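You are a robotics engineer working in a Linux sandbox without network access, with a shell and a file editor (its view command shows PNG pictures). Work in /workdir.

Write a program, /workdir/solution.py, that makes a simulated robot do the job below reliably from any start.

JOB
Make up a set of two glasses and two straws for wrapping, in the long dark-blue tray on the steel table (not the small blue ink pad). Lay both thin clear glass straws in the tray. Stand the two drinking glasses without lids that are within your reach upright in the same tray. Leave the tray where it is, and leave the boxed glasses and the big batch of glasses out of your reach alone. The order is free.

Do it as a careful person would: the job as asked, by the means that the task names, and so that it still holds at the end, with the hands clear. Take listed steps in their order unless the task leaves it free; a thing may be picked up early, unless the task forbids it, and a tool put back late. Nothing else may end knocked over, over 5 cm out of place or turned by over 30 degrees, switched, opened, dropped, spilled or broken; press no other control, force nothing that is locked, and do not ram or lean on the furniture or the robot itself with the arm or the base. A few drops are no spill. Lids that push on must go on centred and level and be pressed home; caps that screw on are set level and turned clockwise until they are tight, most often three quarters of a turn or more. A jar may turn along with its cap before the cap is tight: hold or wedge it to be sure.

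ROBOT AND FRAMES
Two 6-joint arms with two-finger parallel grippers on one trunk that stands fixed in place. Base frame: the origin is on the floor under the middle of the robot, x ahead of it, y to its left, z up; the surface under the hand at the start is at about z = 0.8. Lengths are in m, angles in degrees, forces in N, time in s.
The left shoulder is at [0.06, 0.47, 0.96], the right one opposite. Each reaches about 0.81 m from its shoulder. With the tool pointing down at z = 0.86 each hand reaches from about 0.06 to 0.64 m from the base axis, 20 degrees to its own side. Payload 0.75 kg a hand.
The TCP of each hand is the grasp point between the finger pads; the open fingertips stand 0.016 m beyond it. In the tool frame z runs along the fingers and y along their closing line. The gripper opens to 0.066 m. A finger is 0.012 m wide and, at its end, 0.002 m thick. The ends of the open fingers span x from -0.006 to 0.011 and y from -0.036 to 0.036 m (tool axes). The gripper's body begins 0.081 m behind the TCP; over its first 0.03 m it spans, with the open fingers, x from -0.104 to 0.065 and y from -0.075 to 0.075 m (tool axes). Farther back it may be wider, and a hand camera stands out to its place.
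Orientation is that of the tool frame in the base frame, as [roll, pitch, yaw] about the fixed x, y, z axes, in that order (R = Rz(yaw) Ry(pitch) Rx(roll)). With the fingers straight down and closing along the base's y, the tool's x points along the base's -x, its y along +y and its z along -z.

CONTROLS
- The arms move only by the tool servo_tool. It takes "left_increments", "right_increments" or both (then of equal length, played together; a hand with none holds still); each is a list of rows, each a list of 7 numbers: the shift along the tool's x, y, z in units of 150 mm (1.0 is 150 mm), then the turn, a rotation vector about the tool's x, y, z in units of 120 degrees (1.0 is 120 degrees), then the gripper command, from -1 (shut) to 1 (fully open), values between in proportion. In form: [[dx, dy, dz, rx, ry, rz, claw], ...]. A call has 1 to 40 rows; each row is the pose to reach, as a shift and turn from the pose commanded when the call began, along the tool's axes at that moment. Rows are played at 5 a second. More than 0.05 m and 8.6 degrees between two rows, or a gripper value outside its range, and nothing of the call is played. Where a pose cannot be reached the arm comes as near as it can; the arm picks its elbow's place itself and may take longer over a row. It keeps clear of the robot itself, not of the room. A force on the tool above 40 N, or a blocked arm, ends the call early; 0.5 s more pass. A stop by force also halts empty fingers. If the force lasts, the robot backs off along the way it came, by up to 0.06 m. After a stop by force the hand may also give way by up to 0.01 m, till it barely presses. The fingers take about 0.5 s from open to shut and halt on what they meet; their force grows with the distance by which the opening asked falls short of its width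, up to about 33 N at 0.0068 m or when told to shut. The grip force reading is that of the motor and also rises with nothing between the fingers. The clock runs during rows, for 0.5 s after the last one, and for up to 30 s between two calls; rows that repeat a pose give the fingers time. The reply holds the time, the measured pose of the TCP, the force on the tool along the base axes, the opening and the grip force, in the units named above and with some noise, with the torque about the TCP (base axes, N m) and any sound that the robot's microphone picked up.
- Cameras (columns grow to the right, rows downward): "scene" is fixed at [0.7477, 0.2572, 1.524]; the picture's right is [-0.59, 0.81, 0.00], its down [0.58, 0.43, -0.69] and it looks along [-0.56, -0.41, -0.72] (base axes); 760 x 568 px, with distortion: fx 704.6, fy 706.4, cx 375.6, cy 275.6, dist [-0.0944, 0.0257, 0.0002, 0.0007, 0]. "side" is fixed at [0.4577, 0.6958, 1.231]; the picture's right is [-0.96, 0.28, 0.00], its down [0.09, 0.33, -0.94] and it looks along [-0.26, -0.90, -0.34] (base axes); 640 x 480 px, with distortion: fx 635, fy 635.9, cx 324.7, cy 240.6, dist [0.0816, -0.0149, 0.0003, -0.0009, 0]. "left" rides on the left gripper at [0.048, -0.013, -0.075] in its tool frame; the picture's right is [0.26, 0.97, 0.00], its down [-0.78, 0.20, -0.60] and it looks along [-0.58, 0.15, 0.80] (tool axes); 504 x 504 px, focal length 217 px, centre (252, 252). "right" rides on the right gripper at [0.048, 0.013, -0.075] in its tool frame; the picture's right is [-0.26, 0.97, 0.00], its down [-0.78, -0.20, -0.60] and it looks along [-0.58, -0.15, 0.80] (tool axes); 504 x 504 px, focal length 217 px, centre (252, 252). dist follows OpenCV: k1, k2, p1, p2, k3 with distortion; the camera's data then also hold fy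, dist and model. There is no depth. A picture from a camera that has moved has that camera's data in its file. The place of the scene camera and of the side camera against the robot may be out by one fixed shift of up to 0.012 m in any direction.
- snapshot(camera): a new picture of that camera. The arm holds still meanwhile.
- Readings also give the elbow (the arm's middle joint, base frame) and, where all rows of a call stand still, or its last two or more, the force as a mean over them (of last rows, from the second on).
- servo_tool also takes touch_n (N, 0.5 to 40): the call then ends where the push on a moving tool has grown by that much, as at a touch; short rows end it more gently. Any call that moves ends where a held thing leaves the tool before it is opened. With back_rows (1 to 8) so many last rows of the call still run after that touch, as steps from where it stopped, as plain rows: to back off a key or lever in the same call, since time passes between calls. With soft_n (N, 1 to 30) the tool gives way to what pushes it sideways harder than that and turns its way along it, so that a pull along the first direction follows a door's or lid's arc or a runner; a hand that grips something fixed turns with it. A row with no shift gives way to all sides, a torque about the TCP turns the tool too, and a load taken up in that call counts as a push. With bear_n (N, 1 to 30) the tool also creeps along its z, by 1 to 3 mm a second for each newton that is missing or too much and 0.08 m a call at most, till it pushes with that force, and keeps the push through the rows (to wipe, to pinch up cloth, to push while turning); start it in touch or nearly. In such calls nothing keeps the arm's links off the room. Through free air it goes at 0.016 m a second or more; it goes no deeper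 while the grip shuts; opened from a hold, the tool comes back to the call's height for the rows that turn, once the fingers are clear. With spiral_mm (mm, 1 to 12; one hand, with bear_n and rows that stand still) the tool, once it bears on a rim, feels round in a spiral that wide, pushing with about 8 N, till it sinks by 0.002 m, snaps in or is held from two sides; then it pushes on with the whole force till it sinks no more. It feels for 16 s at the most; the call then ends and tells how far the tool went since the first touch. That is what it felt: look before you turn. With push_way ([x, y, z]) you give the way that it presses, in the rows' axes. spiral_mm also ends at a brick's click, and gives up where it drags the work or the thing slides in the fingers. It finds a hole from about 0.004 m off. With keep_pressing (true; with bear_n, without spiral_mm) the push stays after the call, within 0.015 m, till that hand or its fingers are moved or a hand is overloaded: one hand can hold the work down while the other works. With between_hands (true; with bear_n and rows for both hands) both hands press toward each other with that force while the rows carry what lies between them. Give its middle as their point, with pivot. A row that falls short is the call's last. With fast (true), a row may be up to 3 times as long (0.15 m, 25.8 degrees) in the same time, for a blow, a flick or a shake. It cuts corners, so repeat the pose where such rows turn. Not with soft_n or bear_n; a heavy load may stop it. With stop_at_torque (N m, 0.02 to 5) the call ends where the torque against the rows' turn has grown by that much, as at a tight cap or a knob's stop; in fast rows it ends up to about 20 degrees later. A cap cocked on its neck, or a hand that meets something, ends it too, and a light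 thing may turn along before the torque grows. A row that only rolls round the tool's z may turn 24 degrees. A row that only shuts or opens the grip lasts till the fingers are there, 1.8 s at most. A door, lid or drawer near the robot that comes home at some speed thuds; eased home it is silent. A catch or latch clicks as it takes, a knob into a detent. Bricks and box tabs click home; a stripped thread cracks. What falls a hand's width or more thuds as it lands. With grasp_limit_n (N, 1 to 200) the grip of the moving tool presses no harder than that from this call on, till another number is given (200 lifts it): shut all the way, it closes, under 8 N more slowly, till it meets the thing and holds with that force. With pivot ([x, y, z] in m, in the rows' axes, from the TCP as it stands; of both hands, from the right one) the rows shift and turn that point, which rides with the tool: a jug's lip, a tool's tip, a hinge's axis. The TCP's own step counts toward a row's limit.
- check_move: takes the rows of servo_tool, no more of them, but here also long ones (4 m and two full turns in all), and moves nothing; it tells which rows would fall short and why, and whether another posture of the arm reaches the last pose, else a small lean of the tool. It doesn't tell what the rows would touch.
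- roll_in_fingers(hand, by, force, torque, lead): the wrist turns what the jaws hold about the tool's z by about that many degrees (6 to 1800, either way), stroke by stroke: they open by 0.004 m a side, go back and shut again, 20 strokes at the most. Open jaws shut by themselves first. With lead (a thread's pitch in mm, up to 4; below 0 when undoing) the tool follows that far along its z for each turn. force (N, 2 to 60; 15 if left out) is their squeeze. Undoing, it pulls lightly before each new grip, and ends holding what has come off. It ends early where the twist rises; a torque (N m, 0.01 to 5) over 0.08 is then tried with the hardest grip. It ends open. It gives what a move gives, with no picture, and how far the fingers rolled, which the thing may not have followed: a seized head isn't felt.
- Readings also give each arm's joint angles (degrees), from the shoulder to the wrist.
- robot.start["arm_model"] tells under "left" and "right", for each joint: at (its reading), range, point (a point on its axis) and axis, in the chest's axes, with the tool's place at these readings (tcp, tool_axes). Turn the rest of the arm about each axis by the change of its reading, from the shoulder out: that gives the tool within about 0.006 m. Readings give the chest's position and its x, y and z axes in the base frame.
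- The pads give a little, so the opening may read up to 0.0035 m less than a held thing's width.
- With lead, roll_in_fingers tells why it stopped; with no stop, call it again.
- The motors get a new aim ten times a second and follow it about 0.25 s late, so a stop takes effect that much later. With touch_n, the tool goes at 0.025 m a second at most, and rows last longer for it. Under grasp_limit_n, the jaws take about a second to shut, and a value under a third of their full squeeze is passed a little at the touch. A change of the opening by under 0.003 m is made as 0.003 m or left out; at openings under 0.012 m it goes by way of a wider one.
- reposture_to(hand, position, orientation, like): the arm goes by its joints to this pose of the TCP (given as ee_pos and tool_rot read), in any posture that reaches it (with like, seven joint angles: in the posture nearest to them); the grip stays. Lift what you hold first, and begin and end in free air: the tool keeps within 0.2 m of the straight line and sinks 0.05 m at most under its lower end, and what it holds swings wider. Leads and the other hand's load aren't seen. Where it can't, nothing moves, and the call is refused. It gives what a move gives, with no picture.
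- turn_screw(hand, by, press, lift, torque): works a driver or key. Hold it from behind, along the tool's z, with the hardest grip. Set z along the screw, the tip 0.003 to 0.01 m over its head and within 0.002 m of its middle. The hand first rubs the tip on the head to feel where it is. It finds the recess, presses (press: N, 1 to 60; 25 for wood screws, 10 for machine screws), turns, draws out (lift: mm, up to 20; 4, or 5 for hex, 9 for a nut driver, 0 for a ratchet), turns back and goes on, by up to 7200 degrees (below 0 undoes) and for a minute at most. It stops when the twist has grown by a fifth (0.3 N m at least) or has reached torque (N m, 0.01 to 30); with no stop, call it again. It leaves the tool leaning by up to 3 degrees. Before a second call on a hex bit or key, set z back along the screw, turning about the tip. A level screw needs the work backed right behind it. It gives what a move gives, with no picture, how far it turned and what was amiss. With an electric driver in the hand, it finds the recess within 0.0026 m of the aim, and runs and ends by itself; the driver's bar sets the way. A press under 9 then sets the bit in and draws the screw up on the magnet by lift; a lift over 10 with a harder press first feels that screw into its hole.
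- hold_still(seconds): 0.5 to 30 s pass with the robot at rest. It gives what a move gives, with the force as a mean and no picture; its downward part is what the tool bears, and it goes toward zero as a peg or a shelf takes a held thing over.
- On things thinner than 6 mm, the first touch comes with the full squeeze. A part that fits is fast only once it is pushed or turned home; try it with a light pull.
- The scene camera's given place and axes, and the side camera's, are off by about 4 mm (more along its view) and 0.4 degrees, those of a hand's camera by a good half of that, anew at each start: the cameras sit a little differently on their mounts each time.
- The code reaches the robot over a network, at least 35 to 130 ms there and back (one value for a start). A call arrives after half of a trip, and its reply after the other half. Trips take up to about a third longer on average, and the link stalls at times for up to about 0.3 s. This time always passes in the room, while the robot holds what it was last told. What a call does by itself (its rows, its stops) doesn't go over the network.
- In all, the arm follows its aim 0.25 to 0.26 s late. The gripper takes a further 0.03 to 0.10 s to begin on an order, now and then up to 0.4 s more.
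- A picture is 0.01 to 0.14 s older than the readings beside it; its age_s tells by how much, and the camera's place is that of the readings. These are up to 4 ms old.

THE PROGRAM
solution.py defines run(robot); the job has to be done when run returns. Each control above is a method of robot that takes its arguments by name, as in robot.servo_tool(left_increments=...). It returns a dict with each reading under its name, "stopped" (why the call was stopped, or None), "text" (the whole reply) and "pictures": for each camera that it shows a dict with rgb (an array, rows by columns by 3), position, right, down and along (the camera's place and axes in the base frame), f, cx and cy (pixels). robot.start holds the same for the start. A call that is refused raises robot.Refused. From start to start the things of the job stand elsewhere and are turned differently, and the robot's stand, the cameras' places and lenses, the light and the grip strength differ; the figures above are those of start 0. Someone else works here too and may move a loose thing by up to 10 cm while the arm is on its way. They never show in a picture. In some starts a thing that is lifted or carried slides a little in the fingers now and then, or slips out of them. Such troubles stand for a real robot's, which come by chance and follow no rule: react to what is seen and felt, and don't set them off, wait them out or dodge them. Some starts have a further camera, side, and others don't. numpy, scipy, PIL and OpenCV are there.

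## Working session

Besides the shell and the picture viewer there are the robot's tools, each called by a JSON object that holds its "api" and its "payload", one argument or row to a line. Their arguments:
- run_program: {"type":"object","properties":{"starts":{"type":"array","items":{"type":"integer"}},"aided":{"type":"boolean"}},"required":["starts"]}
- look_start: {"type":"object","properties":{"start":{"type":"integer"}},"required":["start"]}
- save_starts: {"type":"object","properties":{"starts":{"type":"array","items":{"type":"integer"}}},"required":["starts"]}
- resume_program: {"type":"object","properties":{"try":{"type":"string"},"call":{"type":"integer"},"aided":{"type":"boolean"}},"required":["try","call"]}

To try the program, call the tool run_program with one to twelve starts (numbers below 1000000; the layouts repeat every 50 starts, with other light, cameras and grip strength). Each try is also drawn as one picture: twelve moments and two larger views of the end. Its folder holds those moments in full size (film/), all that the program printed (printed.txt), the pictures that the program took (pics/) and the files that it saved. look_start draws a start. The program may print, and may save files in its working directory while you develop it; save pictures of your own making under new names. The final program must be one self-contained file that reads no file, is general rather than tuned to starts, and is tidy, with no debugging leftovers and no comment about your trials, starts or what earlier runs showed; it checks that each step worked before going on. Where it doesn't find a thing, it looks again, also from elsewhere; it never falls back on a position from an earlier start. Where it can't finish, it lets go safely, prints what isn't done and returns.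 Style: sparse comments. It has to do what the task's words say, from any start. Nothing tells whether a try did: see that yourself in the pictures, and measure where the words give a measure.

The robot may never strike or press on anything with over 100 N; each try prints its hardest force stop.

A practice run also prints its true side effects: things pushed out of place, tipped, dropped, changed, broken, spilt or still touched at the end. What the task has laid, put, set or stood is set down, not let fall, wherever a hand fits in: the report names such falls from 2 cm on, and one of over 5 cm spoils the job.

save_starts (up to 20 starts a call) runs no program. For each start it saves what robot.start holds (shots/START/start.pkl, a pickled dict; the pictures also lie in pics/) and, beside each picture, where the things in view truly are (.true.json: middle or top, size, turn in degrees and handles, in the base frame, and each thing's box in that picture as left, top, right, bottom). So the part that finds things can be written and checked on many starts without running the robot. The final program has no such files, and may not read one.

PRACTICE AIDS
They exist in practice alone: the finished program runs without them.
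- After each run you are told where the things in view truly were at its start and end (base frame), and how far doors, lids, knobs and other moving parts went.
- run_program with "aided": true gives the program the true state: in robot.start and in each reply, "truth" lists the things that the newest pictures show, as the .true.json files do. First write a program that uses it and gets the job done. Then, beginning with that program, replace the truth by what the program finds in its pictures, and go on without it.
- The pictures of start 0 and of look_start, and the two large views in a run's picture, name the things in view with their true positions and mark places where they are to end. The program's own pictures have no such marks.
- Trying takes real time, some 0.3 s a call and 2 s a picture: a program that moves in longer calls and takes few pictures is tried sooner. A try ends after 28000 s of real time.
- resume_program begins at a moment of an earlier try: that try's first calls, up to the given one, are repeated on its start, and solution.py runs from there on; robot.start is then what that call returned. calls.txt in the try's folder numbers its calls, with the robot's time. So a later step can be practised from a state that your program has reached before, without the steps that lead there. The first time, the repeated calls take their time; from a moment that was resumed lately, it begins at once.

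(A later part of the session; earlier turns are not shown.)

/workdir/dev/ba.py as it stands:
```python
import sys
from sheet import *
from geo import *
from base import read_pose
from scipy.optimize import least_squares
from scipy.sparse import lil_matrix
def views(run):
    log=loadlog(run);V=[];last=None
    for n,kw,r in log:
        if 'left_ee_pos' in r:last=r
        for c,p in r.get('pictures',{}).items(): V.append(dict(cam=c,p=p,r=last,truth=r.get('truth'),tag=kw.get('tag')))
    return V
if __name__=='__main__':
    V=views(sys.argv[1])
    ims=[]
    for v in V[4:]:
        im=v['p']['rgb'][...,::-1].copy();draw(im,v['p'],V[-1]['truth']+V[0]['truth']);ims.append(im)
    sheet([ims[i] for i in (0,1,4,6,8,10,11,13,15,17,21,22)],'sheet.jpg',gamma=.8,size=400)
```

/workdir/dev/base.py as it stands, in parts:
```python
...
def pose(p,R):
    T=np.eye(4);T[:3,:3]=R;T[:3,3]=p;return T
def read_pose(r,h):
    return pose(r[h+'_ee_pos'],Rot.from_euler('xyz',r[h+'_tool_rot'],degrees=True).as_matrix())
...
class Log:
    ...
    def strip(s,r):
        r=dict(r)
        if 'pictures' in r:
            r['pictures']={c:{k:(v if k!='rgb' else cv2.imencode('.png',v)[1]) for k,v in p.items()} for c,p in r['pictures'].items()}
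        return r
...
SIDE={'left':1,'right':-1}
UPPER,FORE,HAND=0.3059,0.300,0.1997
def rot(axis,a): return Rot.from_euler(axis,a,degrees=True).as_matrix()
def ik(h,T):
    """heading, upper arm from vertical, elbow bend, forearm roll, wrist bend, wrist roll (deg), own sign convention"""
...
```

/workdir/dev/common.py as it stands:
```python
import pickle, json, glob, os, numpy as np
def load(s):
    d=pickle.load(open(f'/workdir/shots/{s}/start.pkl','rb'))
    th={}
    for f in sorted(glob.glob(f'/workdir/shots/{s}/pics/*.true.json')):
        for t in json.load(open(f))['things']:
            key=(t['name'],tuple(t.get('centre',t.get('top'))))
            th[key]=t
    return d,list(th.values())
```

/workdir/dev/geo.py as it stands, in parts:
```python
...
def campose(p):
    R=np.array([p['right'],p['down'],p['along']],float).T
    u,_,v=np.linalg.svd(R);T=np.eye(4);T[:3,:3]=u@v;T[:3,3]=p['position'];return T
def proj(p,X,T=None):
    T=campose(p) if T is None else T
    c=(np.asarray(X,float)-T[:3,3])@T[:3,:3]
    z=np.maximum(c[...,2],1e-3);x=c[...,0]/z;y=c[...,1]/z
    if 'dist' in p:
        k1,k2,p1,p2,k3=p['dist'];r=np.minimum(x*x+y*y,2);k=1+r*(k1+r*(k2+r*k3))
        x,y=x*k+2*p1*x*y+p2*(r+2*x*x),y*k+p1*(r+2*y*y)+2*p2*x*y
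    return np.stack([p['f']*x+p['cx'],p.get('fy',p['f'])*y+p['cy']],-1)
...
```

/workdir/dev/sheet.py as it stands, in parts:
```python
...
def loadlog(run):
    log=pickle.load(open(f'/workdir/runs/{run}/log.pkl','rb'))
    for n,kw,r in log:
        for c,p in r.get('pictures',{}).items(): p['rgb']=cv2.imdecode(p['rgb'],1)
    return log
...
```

```bash
cd /workdir/dev; cat > sfm.py <<'EOF'
import sys,os
from ba import *
from base import *
import scipy.sparse as sp, scipy.sparse.linalg as spl
def rays(p,uv):
    K=np.array([[p['f'],0,p['cx']],[0,p.get('fy',p['f']),p['cy']],[0,0,1.]])
    return cv2.undistortPoints(uv.reshape(-1,1,2).astype(float),K,np.array(p.get('dist',np.zeros(5)),float)).reshape(-1,2)
def run_sfm(run):
    V=views(run)[4:]
    mask={}
    for h in SIDE:
        m=np.percentile([v['p']['rgb'].max(2) for v in V if v['cam']==h],85,axis=0)<55
        mask[h]=(~cv2.dilate(m.astype(np.uint8),np.ones((13,13)))&1).astype(np.uint8)*255
    sift=cv2.SIFT_create(2500,contrastThreshold=.015,enable_precise_upscale=True)
    for v in V:
        g=cv2.cvtColor(v['p']['rgb'],cv2.COLOR_RGB2GRAY);g=(255*(g/255.)**.6).astype(np.uint8)
        k,d=sift.detectAndCompute(g,mask.get(v['cam']))
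        v['x']=rays(v['p'],np.array([a.pt for a in k])+OFF);v['d']=np.sqrt(d/d.sum(1,keepdims=True));v['T0']=campose(v['p'])
    par={}
    def find(a):
        while par.setdefault(a,a)!=a:a=par[a]
        return a
    for i,a in enumerate(V):
        for j,b in enumerate(V[:i]):
            S=a['d']@b['d'].T;k=S.argmax(1);top=np.partition(S,-2,1)[:,-2:]
            ok=(np.sqrt(np.maximum(1-top[:,1],0))<.75*np.sqrt(1-top[:,0]))&(S.argmax(0)[k]==np.arange(len(k)))
            ia=np.flatnonzero(ok);ib=k[ia]
            if len(ia)<15:continue
            E,m=cv2.findEssentialMat(a['x'][ia],b['x'][ib],np.eye(3),cv2.RANSAC,.999,1./217)
            if m is None or m.sum()<14:continue
            for p,q in zip(ia[m.ravel()>0],ib[m.ravel()>0]):
                x,y=find((i,p)),find((j,q))
                if x!=y:par[x]=y
    tr={}
    for a in par:tr.setdefault(find(a),[]).append(a)
    tr=[t for t in tr.values() if len(t)>=3 and len({a[0] for a in t})==len(t)]
    T=np.array([v['T0'] for v in V]);X=[];keep=[]
    for t in tr:
        A=np.zeros((3,3));b=np.zeros(3);ds=[]
        for i,k in t:
            d=T[i,:3,:3]@[*V[i]['x'][k],1];d/=np.linalg.norm(d);P=np.eye(3)-np.outer(d,d);A+=P;b+=P@T[i,:3,3];ds.append(d)
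        ds=np.array(ds)
        if (ds@ds.T).min()>np.cos(.17):continue
        x=np.linalg.solve(A,b)
        if min((x-T[i,:3,3])@T[i,:3,2] for i,k in t)>.08:X.append(x);keep.append(t)
    X=np.array(X);ci=np.array([i for t in keep for i,k in t]);pi=np.array([n for n,t in enumerate(keep) for _ in t]);uv=np.array([V[i]['x'][k] for t in keep for i,k in t])
    f=np.array([min(v['p']['f'],400) for v in V])[ci];n=len(V)
    def skew(a):
        z=np.zeros(len(a));return np.stack([z,-a[:,2],a[:,1],a[:,2],z,-a[:,0],-a[:,1],a[:,0],z],1).reshape(-1,3,3)
    for it,sc in enumerate([20]*4+[8]*4+[3]*4+[1.5]*4+[.7]*10):
        R=T[ci,:3,:3];d=X[pi]-T[ci,:3,3];c=np.einsum('nji,nj->ni',R,d);c[:,2]=np.maximum(c[:,2],.03)
        r=(c[:,:2]/c[:,2:]-uv)*f[:,None];e=np.linalg.norm(r,axis=1);w=1/(1+(e/sc)**2)/max(sc/1.5,.4)
        Jc=np.zeros((len(c),2,3));Jc[:,0,0]=Jc[:,1,1]=1/c[:,2];Jc[:,:,2]=-c[:,:2]/c[:,2:]**2
        JX=(Jc@R.transpose(0,2,1))*(f*w)[:,None,None];J=np.concatenate([-JX,JX@skew(d),JX],2)
        cols=np.concatenate([ci[:,None]*6+np.arange(6),6*n+pi[:,None]*3+np.arange(3)],1)
        M=sp.csr_matrix((J.ravel(),np.repeat(cols,2,0).ravel(),np.arange(0,J.size+1,9)),shape=(2*len(c),6*n+3*len(X)))
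        pr=np.concatenate([np.r_[T[i,:3,3]-V[i]['T0'][:3,3],Rot.from_matrix(T[i,:3,:3]@V[i]['T0'][:3,:3].T).as_rotvec()] for i in range(n)]+[np.zeros(3*len(X))])
        pw=np.r_[np.tile([1/.01**2]*3+[1/.08**2]*3,n),np.full(3*len(X),100.)]
        dx=spl.spsolve((M.T@M+sp.diags(pw)).tocsc(),-(M.T@(r*w[:,None]).ravel()+pw*pr))
        for i in range(n):
            T[i,:3,3]+=dx[6*i:6*i+3];T[i,:3,:3]=Rot.from_rotvec(dx[6*i+3:6*i+6]).as_matrix()@T[i,:3,:3]
        X+=dx[6*n:].reshape(-1,3)
    print(run,len(X),'pts',len(ci),'obs, median',np.median(e),'inl',(e<1).mean())
    for i,v in enumerate(V):
        v['T']=T[i];v['n']=int(((ci==i)&(e<1)).sum());del v['d'],v['x']
    ok=np.bincount(pi,e<1)>=3
    pickle.dump((V,X[ok]),open(f'sfm_{run}.pkl','wb'))
    return V,X
OFF=0.5
if __name__=='__main__':
    np.set_printoptions(suppress=True,linewidth=200,precision=1)
    for run in sys.argv[1:]:
        V,X=run_sfm(run)
        if run==sys.argv[1]:
          for v in V:
            h=v['cam']
            if h in SIDE:
                M=read_pose(v['r'],h);Mt=v['T']@np.linalg.inv(v['T0'])@M
                print(h,v['n'],'tcp',(Mt-M)[:3,3]*1000,'rot w',Rot.from_matrix(Mt[:3,:3]@M[:3,:3].T).as_rotvec(degrees=True),'rot tool',Rot.from_matrix(M[:3,:3].T@Mt[:3,:3]).as_rotvec(degrees=True),np.round(ik(h,M)))
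EOF
time python3 sfm.py 004_start1 004_start2 004_start3
```

```text
004_start1 513 pts 2279 obs, median 0.21262820714520933 inl 0.8385256691531373
left 46 tcp [-4.  -0.8 -1.9] rot w [ 0.6  1.6 -0.8] rot tool [1.3 0.8 1.2] [-65.  40.  49.  13.  96.  12.]
left 30 tcp [-7.3  0.9  5.9] rot w [ 0.5  1.3 -1. ] rot tool [ 1.6 -0.4  0.2] [-19.  -2. 112. -34.  56. 116.]
left 19 tcp [-4.5 -1.2 -0.8] rot w [ 0.9  2.1 -0.8] rot tool [ 1.7 -1.1  1.2] [-67.  41.  38.  16. 102.  78.]
left 138 tcp [ 0.5 -2.8 -1.8] rot w [ 0.6  0.8 -0.8] rot tool [0.1 1.2 0.5] [-39.  13.  90. -13.  49.  -6.]
left 83 tcp [-1.5  1.   1.1] rot w [ 1.   1.2 -0.7] rot tool [-0.4  1.1  1.2] [-70.   9.  82.  24.  91. -60.]
left 141 tcp [-1.3 -0.8 -2. ] rot w [ 0.7  1.  -1. ] rot tool [0.  1.3 1. ] [-63.  33.  47.   9.  86. -42.]
left 104 tcp [  2.8  -3.9 -10.2] rot w [ 0.8  0.5 -0.5] rot tool [-0.   0.7  0.8] [-48.  13.  83.  21.  61. -15.]
left 87 tcp [-1.9 -1.5  1.9] rot w [ 0.8  1.2 -0.7] rot tool [0.8 1.2 0.7] [-62.  -3. 103.  16.  58. -14.]
left 24 tcp [-5.1  0.3  8.1] rot w [ 1.6  1.8 -0.5] rot tool [ 2.1 -0.6  1.1] [-64. -14. 104.  25.  75.  73.]
left 12 tcp [-4.7 -1.3 -4. ] rot w [ 0.3  1.6 -0.7] rot tool [1.7 0.4 0.4] [-40.  45.  43.  -7.  81.  46.]
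left 42 tcp [-2.9  0.7 -3.6] rot w [-0.   1.3 -1.1] rot tool [ 1.4 -0.4  0.9] [-70.  15.  77.   7.  77.  27.]
left 62 tcp [-3.3 -3.1  2.8] rot w [ 0.5  1.1 -0.9] rot tool [ 1.5 -0.2  0.1] [-20.  17.  75. -32.  70. 102.]
left 39 tcp [-6.4 -1.2 -1.8] rot w [ 1.3  1.4 -0.4] rot tool [ 1.6 -0.4  0.9] [-56.  21.  77.  24.  65.  75.]
left 20 tcp [-4.7 -2.3 -1.8] rot w [-0.3  1.2 -0.7] rot tool [1.4 0.2 0.1] [-18.  22.  75. -28.  80.  61.]
left 38 tcp [-3.8 -2.3  4.3] rot w [ 0.6  1.3 -1.1] rot tool [1.5 0.7 0.7] [-62.  -8.  94.  -2.  76.  20.]
left 1 tcp [-3.   1.7  0.1] rot w [ 0.4  0.8 -2. ] rot tool [ 0.7 -0.2  2. ] [-43.  21.  62.   4.  99.  91.]
left 139 tcp [-0.5 -1.1 -0.2] rot w [ 0.8  1.  -0.8] rot tool [-0.1  1.4  0.6] [-58.  28.  66.   9.  53. -44.]
left 66 tcp [-4.4 -1.2 -1.4] rot w [ 0.9  1.6 -0.8] rot tool [ 1.7 -0.3  0.8] [-48.  29.  63.  10.  72.  69.]
right 82 tcp [ 2.7 -0.4 -1.8] rot w [-1.8 -2.2 -0.7] rot tool [ 2.2 -1.8 -0.9] [ 65.  37.  50. -12.  64.  56.]
right 1 tcp [ 0.4 -5.1 -6.6] rot w [-3.4  0.9 -0.8] rot tool [-1.3  3.2  1.1] [ 30.  28.  74.  26.  65. -84.]
right 25 tcp [ 2.3 -2.1 -6.8] rot w [-4.2 -1.1 -0.7] rot tool [3.2 2.8 0.7] [ 47.  31.  52.  25.  84. -14.]
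right 41 tcp [  2.8 -13.9  -3.3] rot w [-3.8  0.   0.3] rot tool [ 3.8 -0.3  0. ] [37. 44. 43. 10. 93. 43.]
right 19 tcp [ 2.9  2.2 -0.4] rot w [-2.2 -2.5  0.2] rot tool [ 2.   2.3 -1.2] [ 61.  24.  78. -13.  61. -35.]
right 45 tcp [ 4.6 -1.1  2.6] rot w [-1.7 -2.6 -0.3] rot tool [ 2.9  0.5 -1.1] [ 70.   6.  89. -13.  62.   6.]
right 10 tcp [ 2.9  0.4 -1.9] rot w [-2.5 -2.4  0. ] rot tool [ 0.5  3.1 -1.3] [ 57.  22.  73.  -3.  63. -67.]
right 20 tcp [5.2 1.6 3.6] rot w [-1.3 -3.1 -1.1] rot tool [3.1 1.7 0.1] [ 74.  34.  51. -14.  80. -19.]
right 68 tcp [5.2 1.7 2.5] rot w [-1.6 -2.5 -0.8] rot tool [ 2.8  1.  -0.7] [ 68.  33.  55. -16.  66.  -6.]
right 87 tcp [ 5.7 -2.4 -0.9] rot w [-2.6 -2.2 -1.5] rot tool [3.3 1.5 0.6] [58. 42. 38. -5. 87. -6.]
right 56 tcp [ 3.1 -3.4 -0.9] rot w [-2.1 -2.9 -0.6] rot tool [ 0.9 -3.5  0.2] [ 66.  32.  60. -11.  85.  90.]
right 62 tcp [ -0.5  -5.5 -11.5] rot w [-4.2  0.2  0.9] rot tool [ 2.1  3.7 -0.3] [ 34.  19.  79.  33.  69. -28.]
right 70 tcp [3.8 1.6 1.8] rot w [-1.4 -2.7 -0.5] rot tool [ 2.8 -0.6 -0.9] [ 73.  31.  61. -14.  63.  25.]
right 24 tcp [ 8.8 -0.3  5.3] rot w [-3.2 -1.5 -2.1] rot tool [1.2 3.5 1.8] [ 56.  41.  31.  -5. 105. -41.]
right 66 tcp [-1.1 -2.  -7.6] rot w [-2.6 -1.8  0.3] rot tool [ 1.4 -2.5 -1.2] [58. 27. 69.  7. 60. 87.]
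right 48 tcp [0.7 0.7 1. ] rot w [-0.9 -2.9  0.3] rot tool [-0.6 -2.7 -1.1] [ 78.  25.  77. -17.  64. 111.]
right 48 tcp [3.1 3.2 4.4] rot w [-1.  -3.1 -0.8] rot tool [ 3.3 -0.5 -0.2] [ 76.  44.  45. -20.  74.  18.]
right 27 tcp [ 6.5 -3.1 -2.3] rot w [-3.9  0.5  0.8] rot tool [-1.3  3.5 -1.3] [ 36.  13.  88.  14.  56. -66.]
004_start2 420 pts 2124 obs, median 0.20754676063069172 inl 0.7853107344632768
004_start3 720 pts 3820 obs, median 0.18511355109002897 inl 0.8793193717277487
real	0m37.739s
user	0m55.593s
sys	0m1.483s
```

```bash
cd /workdir/dev; cat > fit.py <<'EOF'
import sys
from sfm import *
np.set_printoptions(suppress=True,linewidth=200,precision=2)
def chain(h,q):
    S=np.array([0.06,0.47*SIDE[h],0.96]);A=rot('z',q[0]);B=A@rot('y',q[1]);E=S+UPPER*B[:,2];C=B@rot('y',q[2]);W=E+FORE*C[:,2]
    D=C@rot('z',q[3]);F=D@rot('y',q[4]);G=F@rot('z',q[5])
    return np.array([S,S,E,W,W,W]),np.array([A[:,2],A[:,1],A[:,1],C[:,2],D[:,1],F[:,2]]),pose(W+HAND*G[:,2],G)
def grav(h,q):
    P,A,T=chain(h,q);S,E,W=P[0],P[2],P[3]
    ms=[(.8,(S+E)/2,2),(.8,(E+W)/2,3),(.9,W+.09*T[:3,2]-.01*T[:3,0],6)]
    return np.array([sum(m*9.81*np.cross(c-P[j],[0,0,-1])@A[j] for m,c,k in ms if j<k) for j in range(6)])
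def exp6(x): return pose(x[:3]/1000,Rot.from_rotvec(x[3:],degrees=True).as_matrix())
def log6(T): return np.r_[T[:3,3]*1000,Rot.from_matrix(T[:3,:3]).as_rotvec(degrees=True)]
if __name__=='__main__':
  for run in sys.argv[2:]:
    V,X=pickle.load(open(f'sfm_{run}.pkl','rb'));V=[v for v in V if v['cam'] in SIDE and v['n']>=25]
    for v in V:
        h=v['cam'];v['M']=read_pose(v['r'],h);v['q']=ik(h,v['M']);v['g']=grav(h,v['q']);v['mount']=np.linalg.inv(v['M'])@v['T0']
    mode=sys.argv[1]
    def res(x,show=False):
        G=exp6(x[:6]);out=[]
        for v in V:
            h=v['cam'];y=x[7:25] if h=='left' else x[25:43]
            q=v['q']+y[:6]+y[12:18]*v['g']
            T=chain(h,q)[2]@v['mount']@exp6(y[6:12]);S=v['T'].copy();S[:3,3]=(S[:3,3]-[.4,0,.9])*(1+x[6]/100)
            S=G@S;S[:3,3]+=[.4,0,.9]
            e=np.r_[(S-T)[:3,3]*1000,Rot.from_matrix(S[:3,:3]@T[:3,:3].T).as_rotvec(degrees=True)*5]
            out.append(e)
        if show:return np.array(out)
        pw=np.r_[[.05]*3,[.2]*3,.3,np.tile(np.r_[[.1]*6,[.4]*3,[3]*3,[100 if mode=='o' else .2]*6],2)]
        return np.r_[np.ravel(out),x*pw]
    s=least_squares(res,np.zeros(43),loss='soft_l1');x=s.x;e=res(x,1)
    print(run,'gauge',x[:7],'rms mm',np.sqrt((e[:,:3]**2).mean(0)),'deg',np.sqrt((e[:,3:]**2).mean(0))/5)
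    for y in(x[7:25],x[25:43]):print('   off',y[:6],'mount',y[6:12],'compl',y[12:])
EOF
python3 fit.py o 004_start1 004_start2 004_start3;python3 fit.py g 004_start1 004_start2 004_start3
```

```text
004_start1 gauge [ 1.74 -3.14 -1.9  -0.5  -0.52 -0.11 -1.11] rms mm [1.43 2.04 3.04] deg [0.23 0.27 0.22]
   off [-0.25  0.4  -0.02 -0.39  0.24  0.66] mount [-0.65  0.57  4.97 -0.08 -0.29 -0.18] compl [ 0. -0. -0.  0. -0. -0.]
   off [ 1.14  0.94 -0.53 -4.43  0.98  1.8 ] mount [-2.52  0.22  2.43  0.19 -0.03  0.01] compl [-0. -0. -0.  0. -0.  0.]
004_start2 gauge [-3.85  2.32 -6.38  0.04  1.04 -0.18  0.83] rms mm [0.6  0.49 1.08] deg [0.11 0.09 0.05]
   off [ 1.11 -0.26  0.33 -2.34  1.46  1.36] mount [ 1.85 -1.04  3.21 -0.07  0.04  0.  ] compl [ 0.  0. -0.  0. -0.  0.]
   off [ 0.03  0.03  0.51  0.95 -0.44  0.76] mount [-0.83 -0.26 -0.04 -0.04 -0.17 -0.11] compl [-0. -0.  0. -0.  0. -0.]
004_start3 gauge [-1.23 -0.23  2.2  -0.46  0.99  0.25  0.15] rms mm [0.79 1.16 0.97] deg [0.16 0.1  0.07]
   off [ 1.72 -0.7   0.15 -4.01  0.78 -0.37] mount [ 0.66  0.48  1.44 -0.03 -0.02 -0.03] compl [-0.  0. -0. -0. -0.  0.]
   off [-1.49 -1.34  0.64  5.43 -1.1  -0.26] mount [-3.49  0.31 -0.23  0.07 -0.02  0.03] compl [-0.  0. -0.  0. -0. -0.]
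004_start1 gauge [ 1.47 -2.86 -2.42 -0.5  -0.43 -0.08 -1.04] rms mm [1.41 1.96 3.03] deg [0.22 0.27 0.22]
   off [-0.21  0.49  1.28 -0.45  0.25  0.68] mount [-0.62  0.62  4.8  -0.13 -0.29 -0.17] compl [ 0.   -0.02 -0.3   0.29  0.06 -2.44]
   off [ 1.12  1.27 -1.01 -4.39  1.21  1.75] mount [-2.52  0.32  2.18  0.22 -0.01  0.03] compl [-0.   -0.04  0.1   0.28 -0.8   0.71]
004_start2 gauge [-4.09  3.8  -6.42  0.13  1.01 -0.11  0.79] rms mm [0.56 0.46 1.01] deg [0.09 0.09 0.05]
   off [ 1.15 -0.39  3.   -2.28  1.52  1.3 ] mount [ 1.76 -1.01  3.31 -0.2  -0.02 -0.04] compl [-0.   -0.01 -0.63  0.6   0.56 -0.35]
   off [ 0.12  0.37 -0.64  1.   -0.53  0.77] mount [-0.93 -0.39  0.34 -0.05 -0.19 -0.11] compl [ 0.   -0.04  0.25 -0.16  0.13 -0.76]
004_start3 gauge [-1.32 -0.3   3.07 -0.49  0.96  0.24  0.17] rms mm [0.75 1.2  0.89] deg [0.19 0.08 0.07]
   off [ 1.72 -1.01 -0.56 -4.07  0.79 -0.36] mount [ 0.62  0.62  1.   -0.01  0.01 -0.  ] compl [-0.    0.04  0.19 -0.34 -0.37  1.07]
   off [-1.46 -1.29  1.21  5.38 -0.95 -0.22] mount [-3.39  0.68 -0.78  0.08 -0.02  0.02] compl [ 0.   -0.   -0.16 -0.02 -0.39  0.36]
```

```bash
cd /workdir/dev; cat > fit2.py <<'EOF'
from fit import *
def prep(run,nmin=25):
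    V,X=pickle.load(open(f'sfm_{run}.pkl','rb'));prev={}
    for v in V:
        h=v['cam']
        if h not in SIDE: continue
        v['M']=read_pose(v['r'],h);v['q']=ik(h,v['M']);v['g']=grav(h,v['q']);v['mount']=np.linalg.inv(v['M'])@v['T0']
        v['dq']=v['q']-prev.get(h,v['q']);prev[h]=v['q']
    return [v for v in V if v['cam'] in SIDE and v['n']>=nmin]
for run in ['004_start1','004_start2','004_start3']:
  V=prep(run)
  for mode in ['o','sg','dq']:
    def res(x,show=False):
        G=exp6(x[:6]);out=[]
        for v in V:
            h=v['cam'];y=x[7:25] if h=='left' else x[25:43]
            q=v['q']+y[:6]+y[12:18]*(np.tanh(v['g']/.05) if mode=='sg' else np.sign(v['dq']))
            T=chain(h,q)[2]@v['mount']@exp6(y[6:12]);S=v['T'].copy();S[:3,3]=(S[:3,3]-[.4,0,.9])*(1+x[6]/100)
            S=G@S;S[:3,3]+=[.4,0,.9]
            e=np.r_[(S-T)[:3,3]*1000,Rot.from_matrix(S[:3,:3]@T[:3,:3].T).as_rotvec(degrees=True)*5]
            out.append(e)
        if show:return np.array(out)
        pw=np.r_[[.05]*3,[.2]*3,.3,np.tile(np.r_[[.1]*6,[.4]*3,[3]*3,[100 if mode=='o' else .5]*6],2)]
        return np.r_[np.ravel(out),x*pw]
    s=least_squares(res,np.zeros(43),loss='soft_l1');x=s.x;e=res(x,1)
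    print(run,mode,'cost',round(s.cost,1),'rms mm',np.sqrt((e[:,:3]**2).mean(0)),'deg',np.sqrt((e[:,3:]**2).mean(0))/5,x[19:25],x[37:])
    if mode=='o' and run[-1]=='1':
        for v,k in zip(V,e):
            if np.abs(k).max()>2:print(v['cam'],v['n'],k/[1,1,1,5,5,5],np.round(v['q']))
EOF
python3 fit2.py
```

```text
004_start1 o cost 97.0 rms mm [1.42 2.03 3.02] deg [0.23 0.27 0.22] [ 0. -0. -0. -0.  0. -0.] [ 0. -0.  0. -0. -0. -0.]
left 30 [-1.8   1.61  2.72  0.1   0.16 -0.09] [-19.  -2. 112. -34.  56. 116.]
left 138 [ 0.51 -1.94 -2.4   0.19 -0.12 -0.01] [-39.  13.  90. -13.  49.  -6.]
left 104 [  1.63  -3.67 -11.42   0.04  -0.73   0.31] [-48.  13.  83.  21.  61. -15.]
left 42 [ 3.29  3.67 -5.03 -0.95  0.02 -0.24] [-70.  15.  77.   7.  77.  27.]
left 39 [-2.16 -1.02  0.91  0.09 -0.12  0.17] [-56.  21.  77.  24.  65.  75.]
right 25 [-1.93  1.35  2.8  -0.3  -0.11 -0.19] [ 47.  31.  52.  25.  84. -14.]
right 41 [ 1.99 -7.98  4.81  0.16  0.8   0.96] [37. 44. 43. 10. 93. 43.]
right 45 [-2.19 -0.48 -0.62  0.08 -0.05  0.01] [ 70.   6.  89. -13.  62.   6.]
right 27 [ 3.69 -0.19  4.64 -0.29  0.72  0.18] [ 36.  13.  88.  14.  56. -66.]
004_start1 sg cost 95.9 rms mm [1.43 2.02 3.01] deg [0.22 0.28 0.22] [ 0.    0.01  0.    0.07 -0.06 -0.15] [ 0.    0.04 -0.02  0.07 -0.56  0.05]
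004_start1 dq cost 91.1 rms mm [1.33 1.99 2.81] deg [0.24 0.28 0.24] [-0.01 -0.11 -0.06 -0.03 -0.01 -0.07] [ 0.06 -0.04  0.07 -0.03 -0.01  0.04]
004_start2 o cost 25.8 rms mm [0.6  0.49 1.08] deg [0.11 0.09 0.05] [-0.  0.  0.  0.  0.  0.] [-0. -0. -0.  0. -0. -0.]
004_start2 sg cost 24.5 rms mm [0.61 0.49 1.08] deg [0.08 0.08 0.05] [ 0.   -0.01  0.01  0.11  0.02  0.03] [-0.    0.    0.02 -0.05  0.72 -0.05]
004_start2 dq cost 25.1 rms mm [0.58 0.44 1.08] deg [0.11 0.09 0.05] [-0.03  0.06  0.09  0.    0.06 -0.01] [-0.   -0.   -0.01  0.02 -0.02 -0.  ]
004_start3 o cost 36.3 rms mm [0.79 1.16 0.97] deg [0.16 0.1  0.07] [ 0.  0. -0.  0. -0. -0.] [ 0. -0. -0. -0.  0. -0.]
004_start3 sg cost 35.7 rms mm [0.76 1.15 0.96] deg [0.17 0.1  0.08] [ 0.   -0.03  0.   -0.07 -0.01  0.11] [ 0.   -0.05  0.02 -0.   -0.    0.03]
004_start3 dq cost 34.5 rms mm [0.73 1.13 0.95] deg [0.17 0.1  0.07] [ 0.02  0.01 -0.02  0.03 -0.03 -0.01] [ 0.02 -0.06 -0.09 -0.01 -0.02 -0.02]
```

```bash
cd /workdir/dev; cat > lag.py <<'EOF'
from fit import *
import re
def track(run):
    log=loadlog(run);cmd={h:read_pose(log[0][2],h) for h in SIDE};meas=dict(cmd);out=[]
    for n,kw,r in log[1:]:
        if n!='servo_tool':continue
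        for h in SIDE:
            rows=kw.get(h+'_increments')
            if rows:
                Ts=[cmd[h]@pose(np.array(w[:3])*.15,Rot.from_rotvec(np.array(w[3:6])*120,degrees=True).as_matrix()) for w in rows]
                qs=[ik(h,T) for T in [cmd[h]]+Ts];cmd[h]=Ts[-1];M=read_pose(r,h);qm=ik(h,M)
                if any(q is None for q in qs) or qm is None: print('none');continue
                d=np.diff(qs,axis=0);k=max(i for i in range(len(d)) if np.abs(d[i]).max()>1e-6 or i==0)
                out.append(dict(h=h,qc=qs[-1],qm=qm,v=d[k],tot=qs[-1]-qs[0],g=grav(h,qm),e=(M-Ts[-1])[:3,3]*1000,F=r[h+'_ft_force']))
    return out
if __name__=='__main__':
  for run in ['004_start1','004_start2','004_start3']:
    O=track(run)
    for h in SIDE:
        o=[a for a in O if a['h']==h]
        if run[-1]=='2' and h=='left':
            for a in o:print(a['qm']-a['qc'],np.round(a['v'],1),a['g'][1:3],a['e'])
        s=''
        for j in range(6):
            A=np.array([[1,np.sign(a['v'][j]),a['g'][j]] for a in o if abs(a['v'][j])>.7]);b=np.array([(a['qm']-a['qc'])[j] for a in o if abs(a['v'][j])>.7])
            if j not in(1,2):A=A[:,:2]
            x=np.linalg.lstsq(A,b,rcond=None)[0];s+=f' {x} {np.std(A@x-b):.2f} |'
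        print(run,h,s)
EOF
python3 lag.py
```

```text
004_start1 left  [-0.02  0.03] 0.18 | [-0.88 -0.88  0.19] 0.17 | [-0.78 -0.33  0.2 ] 0.21 | [ 0.07 -0.04] 0.24 | [ 0.11 -0.21] 0.24 | [ 0.04 -0.16] 0.28 |
004_start1 right  [-0.05 -0.05] 0.14 | [-1.65 -1.17  0.29] 0.22 | [ 6.53 -0.46 -1.6 ] 0.28 | [0.16 0.08] 0.25 | [ 0.1  -0.36] 0.25 | [-0.06 -0.05] 0.23 |
[ 0.02  0.04 -0.04 -0.06  0.08  0.02] [0. 0. 0. 0. 0. 0.] [5.08 3.86] [-0.1  0.   0. ]
[ 0.16  0.44  0.02 -0.1  -0.57  0.14] [ 0.3 -4.6  2.7 -0.1  1.7  7.2] [2.54 3.84] [ 2.7 -1.7 -1.9]
[-0.08  0.25 -0.44  0.13  0.09 -0.31] [ 0.2  6.8 -8.5 -2.9  1.8  0.6] [7.31 3.86] [ 0.85 -0.87  0.08]
[-0.09  1.61 -0.78  0.13  0.43 -0.29] [ 2.   0.1  3.2 -1.1 -2.2  9.8] [6.98 3.76] [ 2.06 -1.29 -8.53]
[ 0.06  1.47 -0.16 -0.53 -0.37  0.55] [ 1.1 -1.6 -0.2  0.9  0.6 -7. ] [5.98 3.95] [ 3.91 -2.43 -8.8 ]
[-0.06  0.19 -0.1   0.18  0.58 -0.04] [-12.6  -4.4   4.3  13.3  -1.5 -20.7] [1.84 4.27] [-0.25  1.09 -1.25]
[-0.23 -0.33  0.21  0.24  0.12 -0.01] [ 1.9  5.2 -7.1 -2.2  4.1 -4.4] [5.85 4.07] [-2.14  0.17  0.94]
[-0.06  1.13 -0.31  0.04  0.32 -0.39] [ 1.2 -0.5  0.9 -1.1 -0.4  9. ] [5.05 4.13] [ 1.6  -1.19 -6.49]
[ 0.12 -0.58  0.72 -0.03 -0.29  0.16] [-0.7  3.7 -5.7 -0.   5.2 -6.6] [7.14 3.8 ] [-0.72  2.12  0.88]
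[ 0.05  1.32 -0.32 -0.15  0.18  0.01] [-5.4 -0.5  3.2  2.2  0.3 -7.9] [5.96 3.62] [ 0.43 -1.81 -7.21]
[-0.48 -0.32  0.37  0.62  0.6  -0.47] [ 1.2  2.4 -2.8 -1.3 -1.4  8.7] [7.25 3.88] [-2.85  2.03  1.35]
[-0.16 -0.34  0.42  0.28  0.03 -0.13] [ 5.9  1.3 -4.2 -6.3  4.6  4. ] [7.36 3.91] [-1.49  1.19  0.6 ]
[ 0.07 -0.63  0.83  0.13 -0.21  0.11] [-0.8  1.3 -3.2  1.2  2.  -6.7] [7.67 3.83] [-0.66  2.63  1.05]
[-0.21  1.01 -0.65  0.17  0.06 -0.13] [ 6.7 -6.2  5.5 -6.5 -0.7 12.7] [3.21 4.21] [ 2.96 -2.57 -1.72]
[ 0.22 -0.12 -0.11 -0.01  0.15  0.55] [ -2.   12.1 -17.6   3.   12.5  -1.1] [7.81 3.6 ] [1.03 1.44 1.52]
[-0.21  0.44 -0.26  0.41  0.56 -0.32] [ 2.5 -7.7  9.6 -4.9 -6.7  7.8] [3.64 4.02] [-0.05  0.3  -1.36]
[ 0.06 -0.81  0.77  0.13 -0.03  0.15] [ 0.8  1.4 -1.8 -1.8  0.7  8.5] [4.52 4.15] [-2.2   3.5   0.52]
[-0.17 -0.59  0.37 -0.26  0.6  -0.28] [ 2.5  1.1  0.1  3.9 -1.8  2.1] [4.93 4.09] [-4.49  0.67  1.04]
[ 0.07 -0.79  0.8  -0.09 -0.16 -0.09] [-3.3  4.2 -5.4  0.6  3.  -1.7] [6.66 4.01] [-1.84  2.85  1.81]
[-0.13 -0.51  0.83 -0.08  0.01 -0.1 ] [ 1.7  1.2 -1.7 -1.6 -0.3  9.5] [7.24 4.04] [-3.63  1.28 -0.64]
[ 0.06  1.07 -0.48  0.37 -0.07  0.28] [-0.8 -2.1  1.1 -1.6  1.7 -7.9] [4.77 3.9 ] [ 3.7 -2.2 -3.8]
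[-0.18  0.22 -0.01  0.01 -0.4   0.02] [ 5.1 -4.3  1.5 -0.   2.7  1.4] [2.51 3.84] [ 1.2 -1.8 -0.8]
004_start2 left  [-0.04 -0.11] 0.12 | [-0.98 -0.91  0.22] 0.26 | [-1.87 -0.39  0.49] 0.34 | [ 0.06 -0.16] 0.21 | [ 0.21 -0.34] 0.19 | [ 0.   -0.17] 0.21 |
004_start2 right  [0.06 0.01] 0.14 | [-0.87 -0.95  0.15] 0.27 | [ 2.05 -0.34 -0.45] 0.34 | [-0.1   0.09] 0.22 | [-0.03 -0.29] 0.25 | [ 0.14 -0.08] 0.19 |
004_start3 left  [-0.26 -0.14] 0.29 | [-1.05 -0.94  0.25] 0.19 | [-1.44 -0.26  0.36] 0.32 | [ 0.5  -0.14] 0.24 | [ 0.16 -0.23] 0.29 | [-0.28 -0.23] 0.27 |
004_start3 right  [ 0.1  -0.02] 0.13 | [-1.29 -1.04  0.18] 0.23 | [ 2.12 -0.4  -0.44] 0.40 | [-0.04  0.13] 0.30 | [-0.09 -0.25] 0.28 | [-0.   -0.07] 0.32 |
```

```bash
cd /workdir/dev; cat > lag2.py <<'EOF'
from lag import *
import lag
def jac(h,q):
    P,A,T=chain(h,q);return np.c_[np.cross(A,T[:3,3]-P),A]
for run in ['004_start1','004_start2','004_start3']:
    O=track(run);log=[r for n,kw,r in loadlog(run) if n=='servo_tool']
    for a,r in zip(O,log): a['tau']=jac(a['h'],a['qm'])@np.r_[r[a['h']+'_ft_force'],r[a['h']+'_ft_torque']]
    for h in SIDE:
        o=[a for a in O if a['h']==h][1:];s=''
        for j in range(6):
            A=np.array([[1,a['tau'][j],a['g'][j]] for a in o]);b=np.array([(a['qm']-a['qc'])[j] for a in o])
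            if j!=1:A=A[:,:2]
            x=np.linalg.lstsq(A,b,rcond=None)[0];s+=f' {x} {np.std(A@x-b):.2f} |'
        print(run,h,s,np.abs([a['tau'] for a in o]).max(0))
EOF
python3 lag2.py
```

```text
004_start1 left  [-0.01  0.02] 0.17 | [ 0.96 -0.13 -0.14] 0.55 | [0.02 0.06] 0.28 | [0.03 0.17] 0.25 | [0.02 0.02] 0.33 | [-0.    1.56] 0.33 | [1.53 2.46 5.81 0.62 4.26 0.12]
004_start1 right  [-0.03 -0.05] 0.14 | [ 0.35 -0.57  0.07] 0.61 | [0.06 0.08] 0.37 | [ 0.13 -0.3 ] 0.24 | [-0.08 -0.02] 0.37 | [-0.05  3.27] 0.20 | [1.91 3.12 6.8  0.77 4.9  0.05]
004_start2 left  [-0.06  0.04] 0.16 | [-0.53 -0.81  0.24] 0.40 | [0.04 0.07] 0.35 | [0.09 0.12] 0.24 | [0.07 0.  ] 0.34 | [-0.06  3.34] 0.22 | [1.83 2.54 6.37 0.75 4.62 0.12]
004_start2 right  [ 0.08 -0.03] 0.15 | [ 0.19 -0.13 -0.01] 0.89 | [0.21 0.05] 0.36 | [-0.09 -0.24] 0.22 | [-0.16  0.  ] 0.34 | [0.11 3.5 ] 0.17 | [3.03 4.62 7.2  0.72 4.99 0.07]
004_start3 left  [-0.26  0.08] 0.30 | [ 0.49 -0.05  0.02] 0.87 | [-0.06  0.05] 0.37 | [ 0.44 -0.02] 0.27 | [0.05 0.01] 0.37 | [-0.31  3.18] 0.30 | [1.94 3.25 6.29 0.69 5.01 0.11]
004_start3 right  [ 0.09 -0.01] 0.16 | [ 0.65 -0.27 -0.12] 0.63 | [0.28 0.08] 0.46 | [ 0.02 -0.39] 0.28 | [-0.13 -0.01] 0.34 | [0.02 1.84] 0.32 | [2.09 3.33 6.87 0.59 5.27 0.09]
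```

```bash
cd /workdir/dev; cat > fing.py <<'EOF'
from fit import *
V=views('004_start3')+views('004_start2')[4:]*0
out=[]
for h in SIDE:
    S=np.array([v['p']['rgb'] for v in V if v['cam']==h]).astype(float)
    m=np.percentile(S,70,axis=0)
    im=(255*(m/255)**.5).astype(np.uint8)[...,::-1]
    im=cv2.resize(im,None,fx=1.8,fy=1.8,interpolation=cv2.INTER_CUBIC)
    v=[v for v in V if v['cam']==h][3];M=read_pose(v['r'],h);mount=np.linalg.inv(M)@campose(v['p']);print(np.round(mount*1000))
    from itertools import product
    for sgn in(1,-1):
        P=np.array([[x,sgn*(.033+y),z] for xs,ys,z in(((-.006,.006),(0,.002),.016),((-.012,.012),(0,.016),-.015),((-.02,.02),(0,.04),-.06)) for x,y in product(xs,ys)])
        uv=proj(v['p'],P,mount)*1.8
        for k,p in enumerate(uv):cv2.circle(im,tuple(p.astype(int)),3,[(0,0,255),(0,255,0),(255,100,0)][k//4],-1)
    out.append(im)
cv2.imwrite('z.jpg',np.hstack(out))
EOF
python3 fing.py
```

```text
[[ 258. -775. -577.   48.]
 [ 966.  207.  154.  -13.]
 [  -0. -597.  802.  -75.]
 [   0.    0.    0. 1000.]]
[[-254. -776. -577.   48.]
 [ 967. -204. -152.   13.]
 [   1. -597.  803.  -77.]
 [   0.    0.    0. 1000.]]
```

View /workdir/dev/z.jpg

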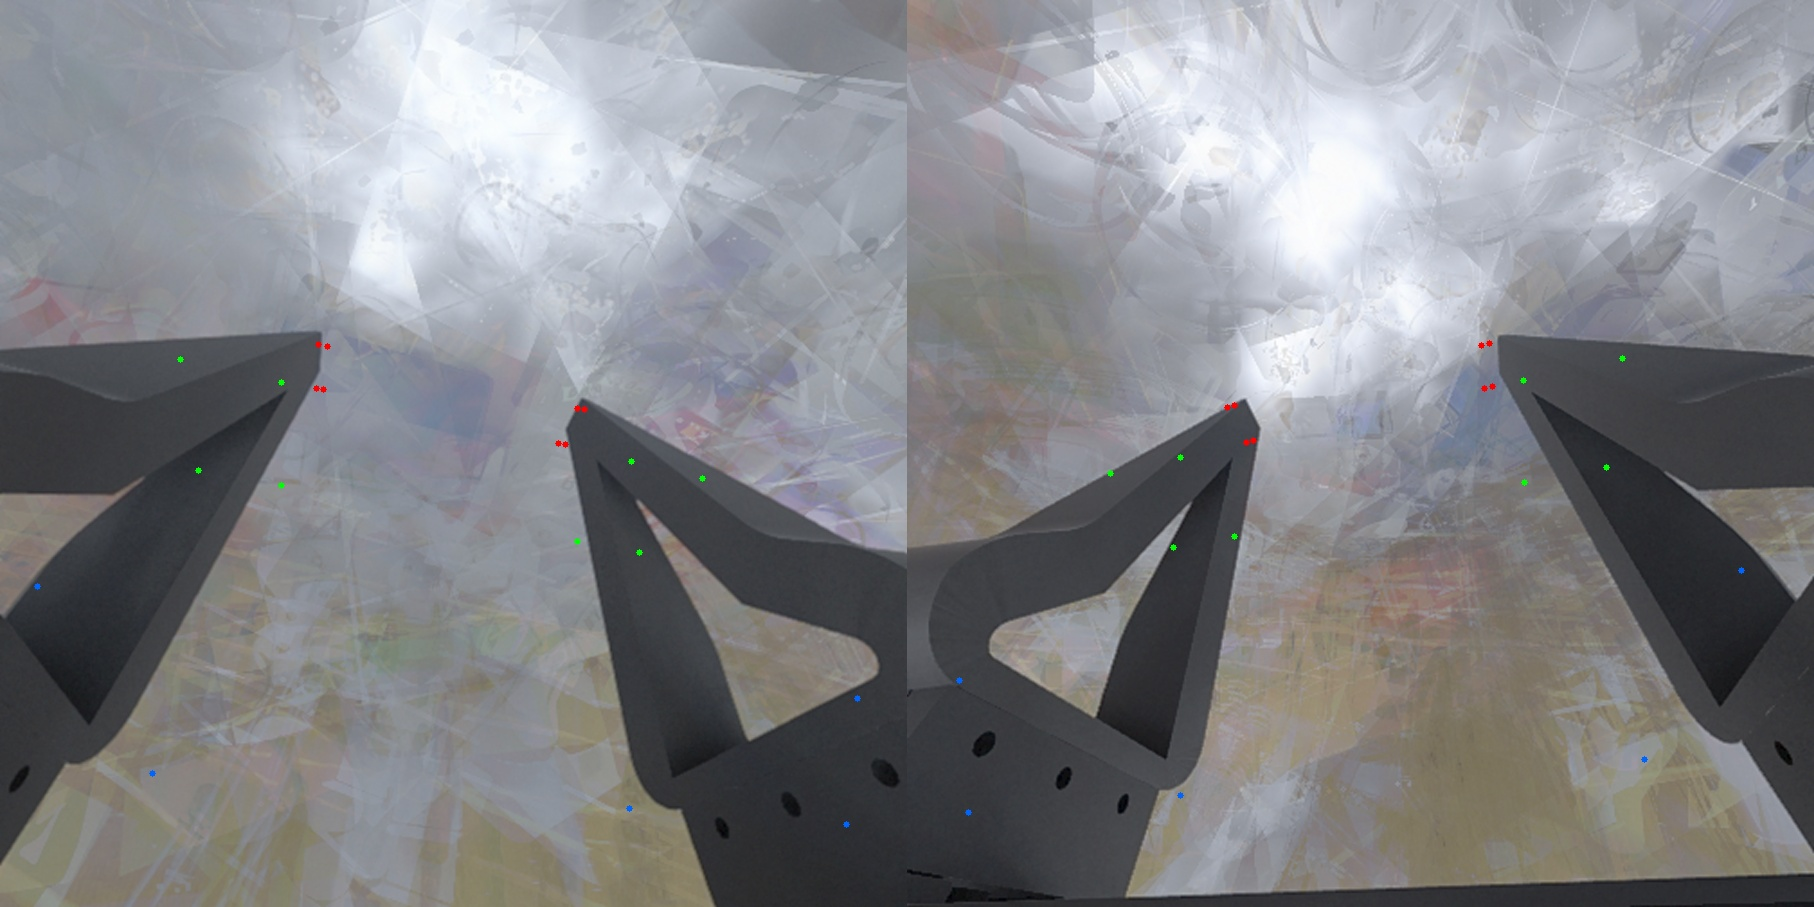

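```bash
cd /workdir/dev; cat > fing2.py <<'EOF'
from fit import *
from common import load
from scipy.ndimage import map_coordinates
def edge(g,a,b,r=9):
    a=np.array(a,float);b=np.array(b,float);t=(b-a)/np.linalg.norm(b-a);n=np.array([t[1],-t[0]])
    P=a+np.linspace(0,1,25)[:,None]*(b-a);s=np.arange(-r,r+.01,.25)
    Q=P[:,None]+s[None,:,None]*n;v=map_coordinates(g,[Q[...,1],Q[...,0]],order=1);d=np.gradient(v,axis=1)
    U=P+s[d.argmax(1)][:,None]*n
    vx,vy,x,y=cv2.fitLine(U.astype(np.float32),cv2.DIST_WELSCH,0,.01,.01).ravel()
    return np.cross([x,y,1],[x+vx,y+vy,1])
R=[]
for s in range(40):
    d,_=load(s);h='left';p=d['pictures'][h];mount=np.linalg.inv(read_pose(d,h))@campose(p)
    g=cv2.GaussianBlur(np.log(p['rgb'].mean(2)+8),(0,0),1)
    l1=edge(g,(100,189),(168,185));l2=edge(g,(170,218),(140,272));l3=edge(g,(332,226),(400,266));l4=edge(g,(327,300),(317,248))
    a=np.cross(l1,l2);b=np.cross(l3,l4)
    R.append(np.r_[mount[:3,3]*1000,Rot.from_matrix(mount[:3,:3]).as_euler('xyz',degrees=True),p['f'],a[:2]/a[2],b[:2]/b[2],proj(p,[[.011,-.033,.016],[.011,.033,.016]],mount).ravel()])
R=np.array(R);print(R[:14]);print(np.median(R,0));print(1.48*np.median(np.abs(R-np.median(R,0)),0))
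EOF
python3 fing2.py
```

```text
[[ 48.33 -12.74 -75.18 -36.61   0.06  75.32 216.6  196.02 181.04 306.73 208.7  183.1  182.27 325.92 217.67]
 [ 47.37 -12.33 -75.26 -36.59   0.05  75.15 216.6  189.95 178.46 324.81 218.58 182.11 179.67 325.67 215.92]
 [ 48.23 -12.34 -75.28 -36.58  -0.    75.14 216.6  188.84 184.07 307.62 212.89 182.21 181.62 325.05 217.55]
 [ 47.37 -11.89 -74.97 -36.67   0.01  75.07 216.6  189.42 182.21 308.67 212.15 180.85 179.16 324.97 215.78]
 [ 47.19 -12.78 -75.24 -36.71  -0.07  75.13 216.6  191.75 180.72 310.38 210.08 183.61 178.98 327.16 215.44]
 [ 47.71 -12.23 -75.03 -36.62   0.04  75.13 216.6  179.06 188.71 307.21 215.9  181.66 180.42 325.29 216.63]
 [ 47.93 -13.63 -75.21 -36.54  -0.13  75.13 216.6  184.08 184.85 307.19 215.53 185.82 181.91 328.32 217.99]
 [ 47.53 -12.11 -75.2  -36.62  -0.04  75.15 216.6  189.63 197.68 306.14 215.88 181.87 179.78 325.48 216.08]
 [ 47.2  -12.33 -75.08 -36.58  -0.01  75.08 216.6  195.23 187.18 312.4  217.46 182.16 179.33 326.02 215.9 ]
 [ 47.42 -12.32 -75.   -36.73   0.05  75.13 216.6  187.33 185.33 309.66 211.82 181.82 179.37 325.74 215.73]
 [ 47.69 -12.01 -75.18 -36.55   0.04  75.18 216.6  183.38 186.86 307.8  214.54 181.36 180.46 324.9  216.54]
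 [ 47.56 -13.41 -75.26 -36.74   0.03  75.18 216.6  182.78 182.78 315.19 212.47 184.72 180.13 327.75 216.16]
 [ 48.07 -13.17 -75.22 -36.6   -0.06  75.14 216.6  183.   186.19 315.31 215.93 184.4  181.7  327.04 217.71]
 [ 47.4  -12.79 -75.04 -36.63  -0.03  75.06 216.6  183.96 180.96 317.45 214.34 183.26 179.89 326.8  216.42]]
[ 47.88 -12.6  -75.09 -36.62  -0.02  75.14 216.6  187.5  184.46 309.55 214.2  182.75 181.05 326.   217.16]
[0.55 0.6  0.13 0.06 0.07 0.04 0.   6.19 4.09 4.2  3.01 1.34 1.37 1.49 1.06]
```

```bash
cd /workdir/dev; cat > prof.py <<'EOF'
from fit import *
from scipy.ndimage import map_coordinates
V,X=pickle.load(open('sfm_004_start3.pkl','rb'))
G=exp6(np.array([-1.23,-0.23,2.2,-0.46,0.99,0.25]))
V=[v for v in V if v['cam'] in SIDE and v['n']>40]
for v in V:
    S=v['T'].copy();S[:3,3]=(S[:3,3]-[.4,0,.9])*1.0015;S=G@S;S[:3,3]+=[.4,0,.9];v['T']=S
c=np.array([.461,.075]);a=np.radians(107);u=np.array([np.cos(a),np.sin(a)]);w=np.array([-u[1],u[0]])
A,B=np.meshgrid(np.arange(-.14,.14,.0005),np.arange(-.08,.08,.0005))
T=[]
for v in V[::len(V)//9][:9]:
    P=np.concatenate([c+A[...,None]*u+B[...,None]*w,np.full(A.shape+(1,),.822)],-1)
    uv=(proj(v['p'],P,v['T'])-.5).astype(np.float32)
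    im=cv2.remap(v['p']['rgb'][...,::-1],uv[...,0],uv[...,1],cv2.INTER_CUBIC)
    im=(255*(im/255.)**.6).astype(np.uint8)
    for i in(40,520):
        for j in (40,280): cv2.drawMarker(im,(i,j),(0,255,255),0,14)
    T.append(im)
cv2.imwrite('z.jpg',np.vstack([np.hstack(T[i*3:i*3+3]) for i in range(3)]),[1,95])
EOF
python3 prof.py
```

```text
(no output)
```

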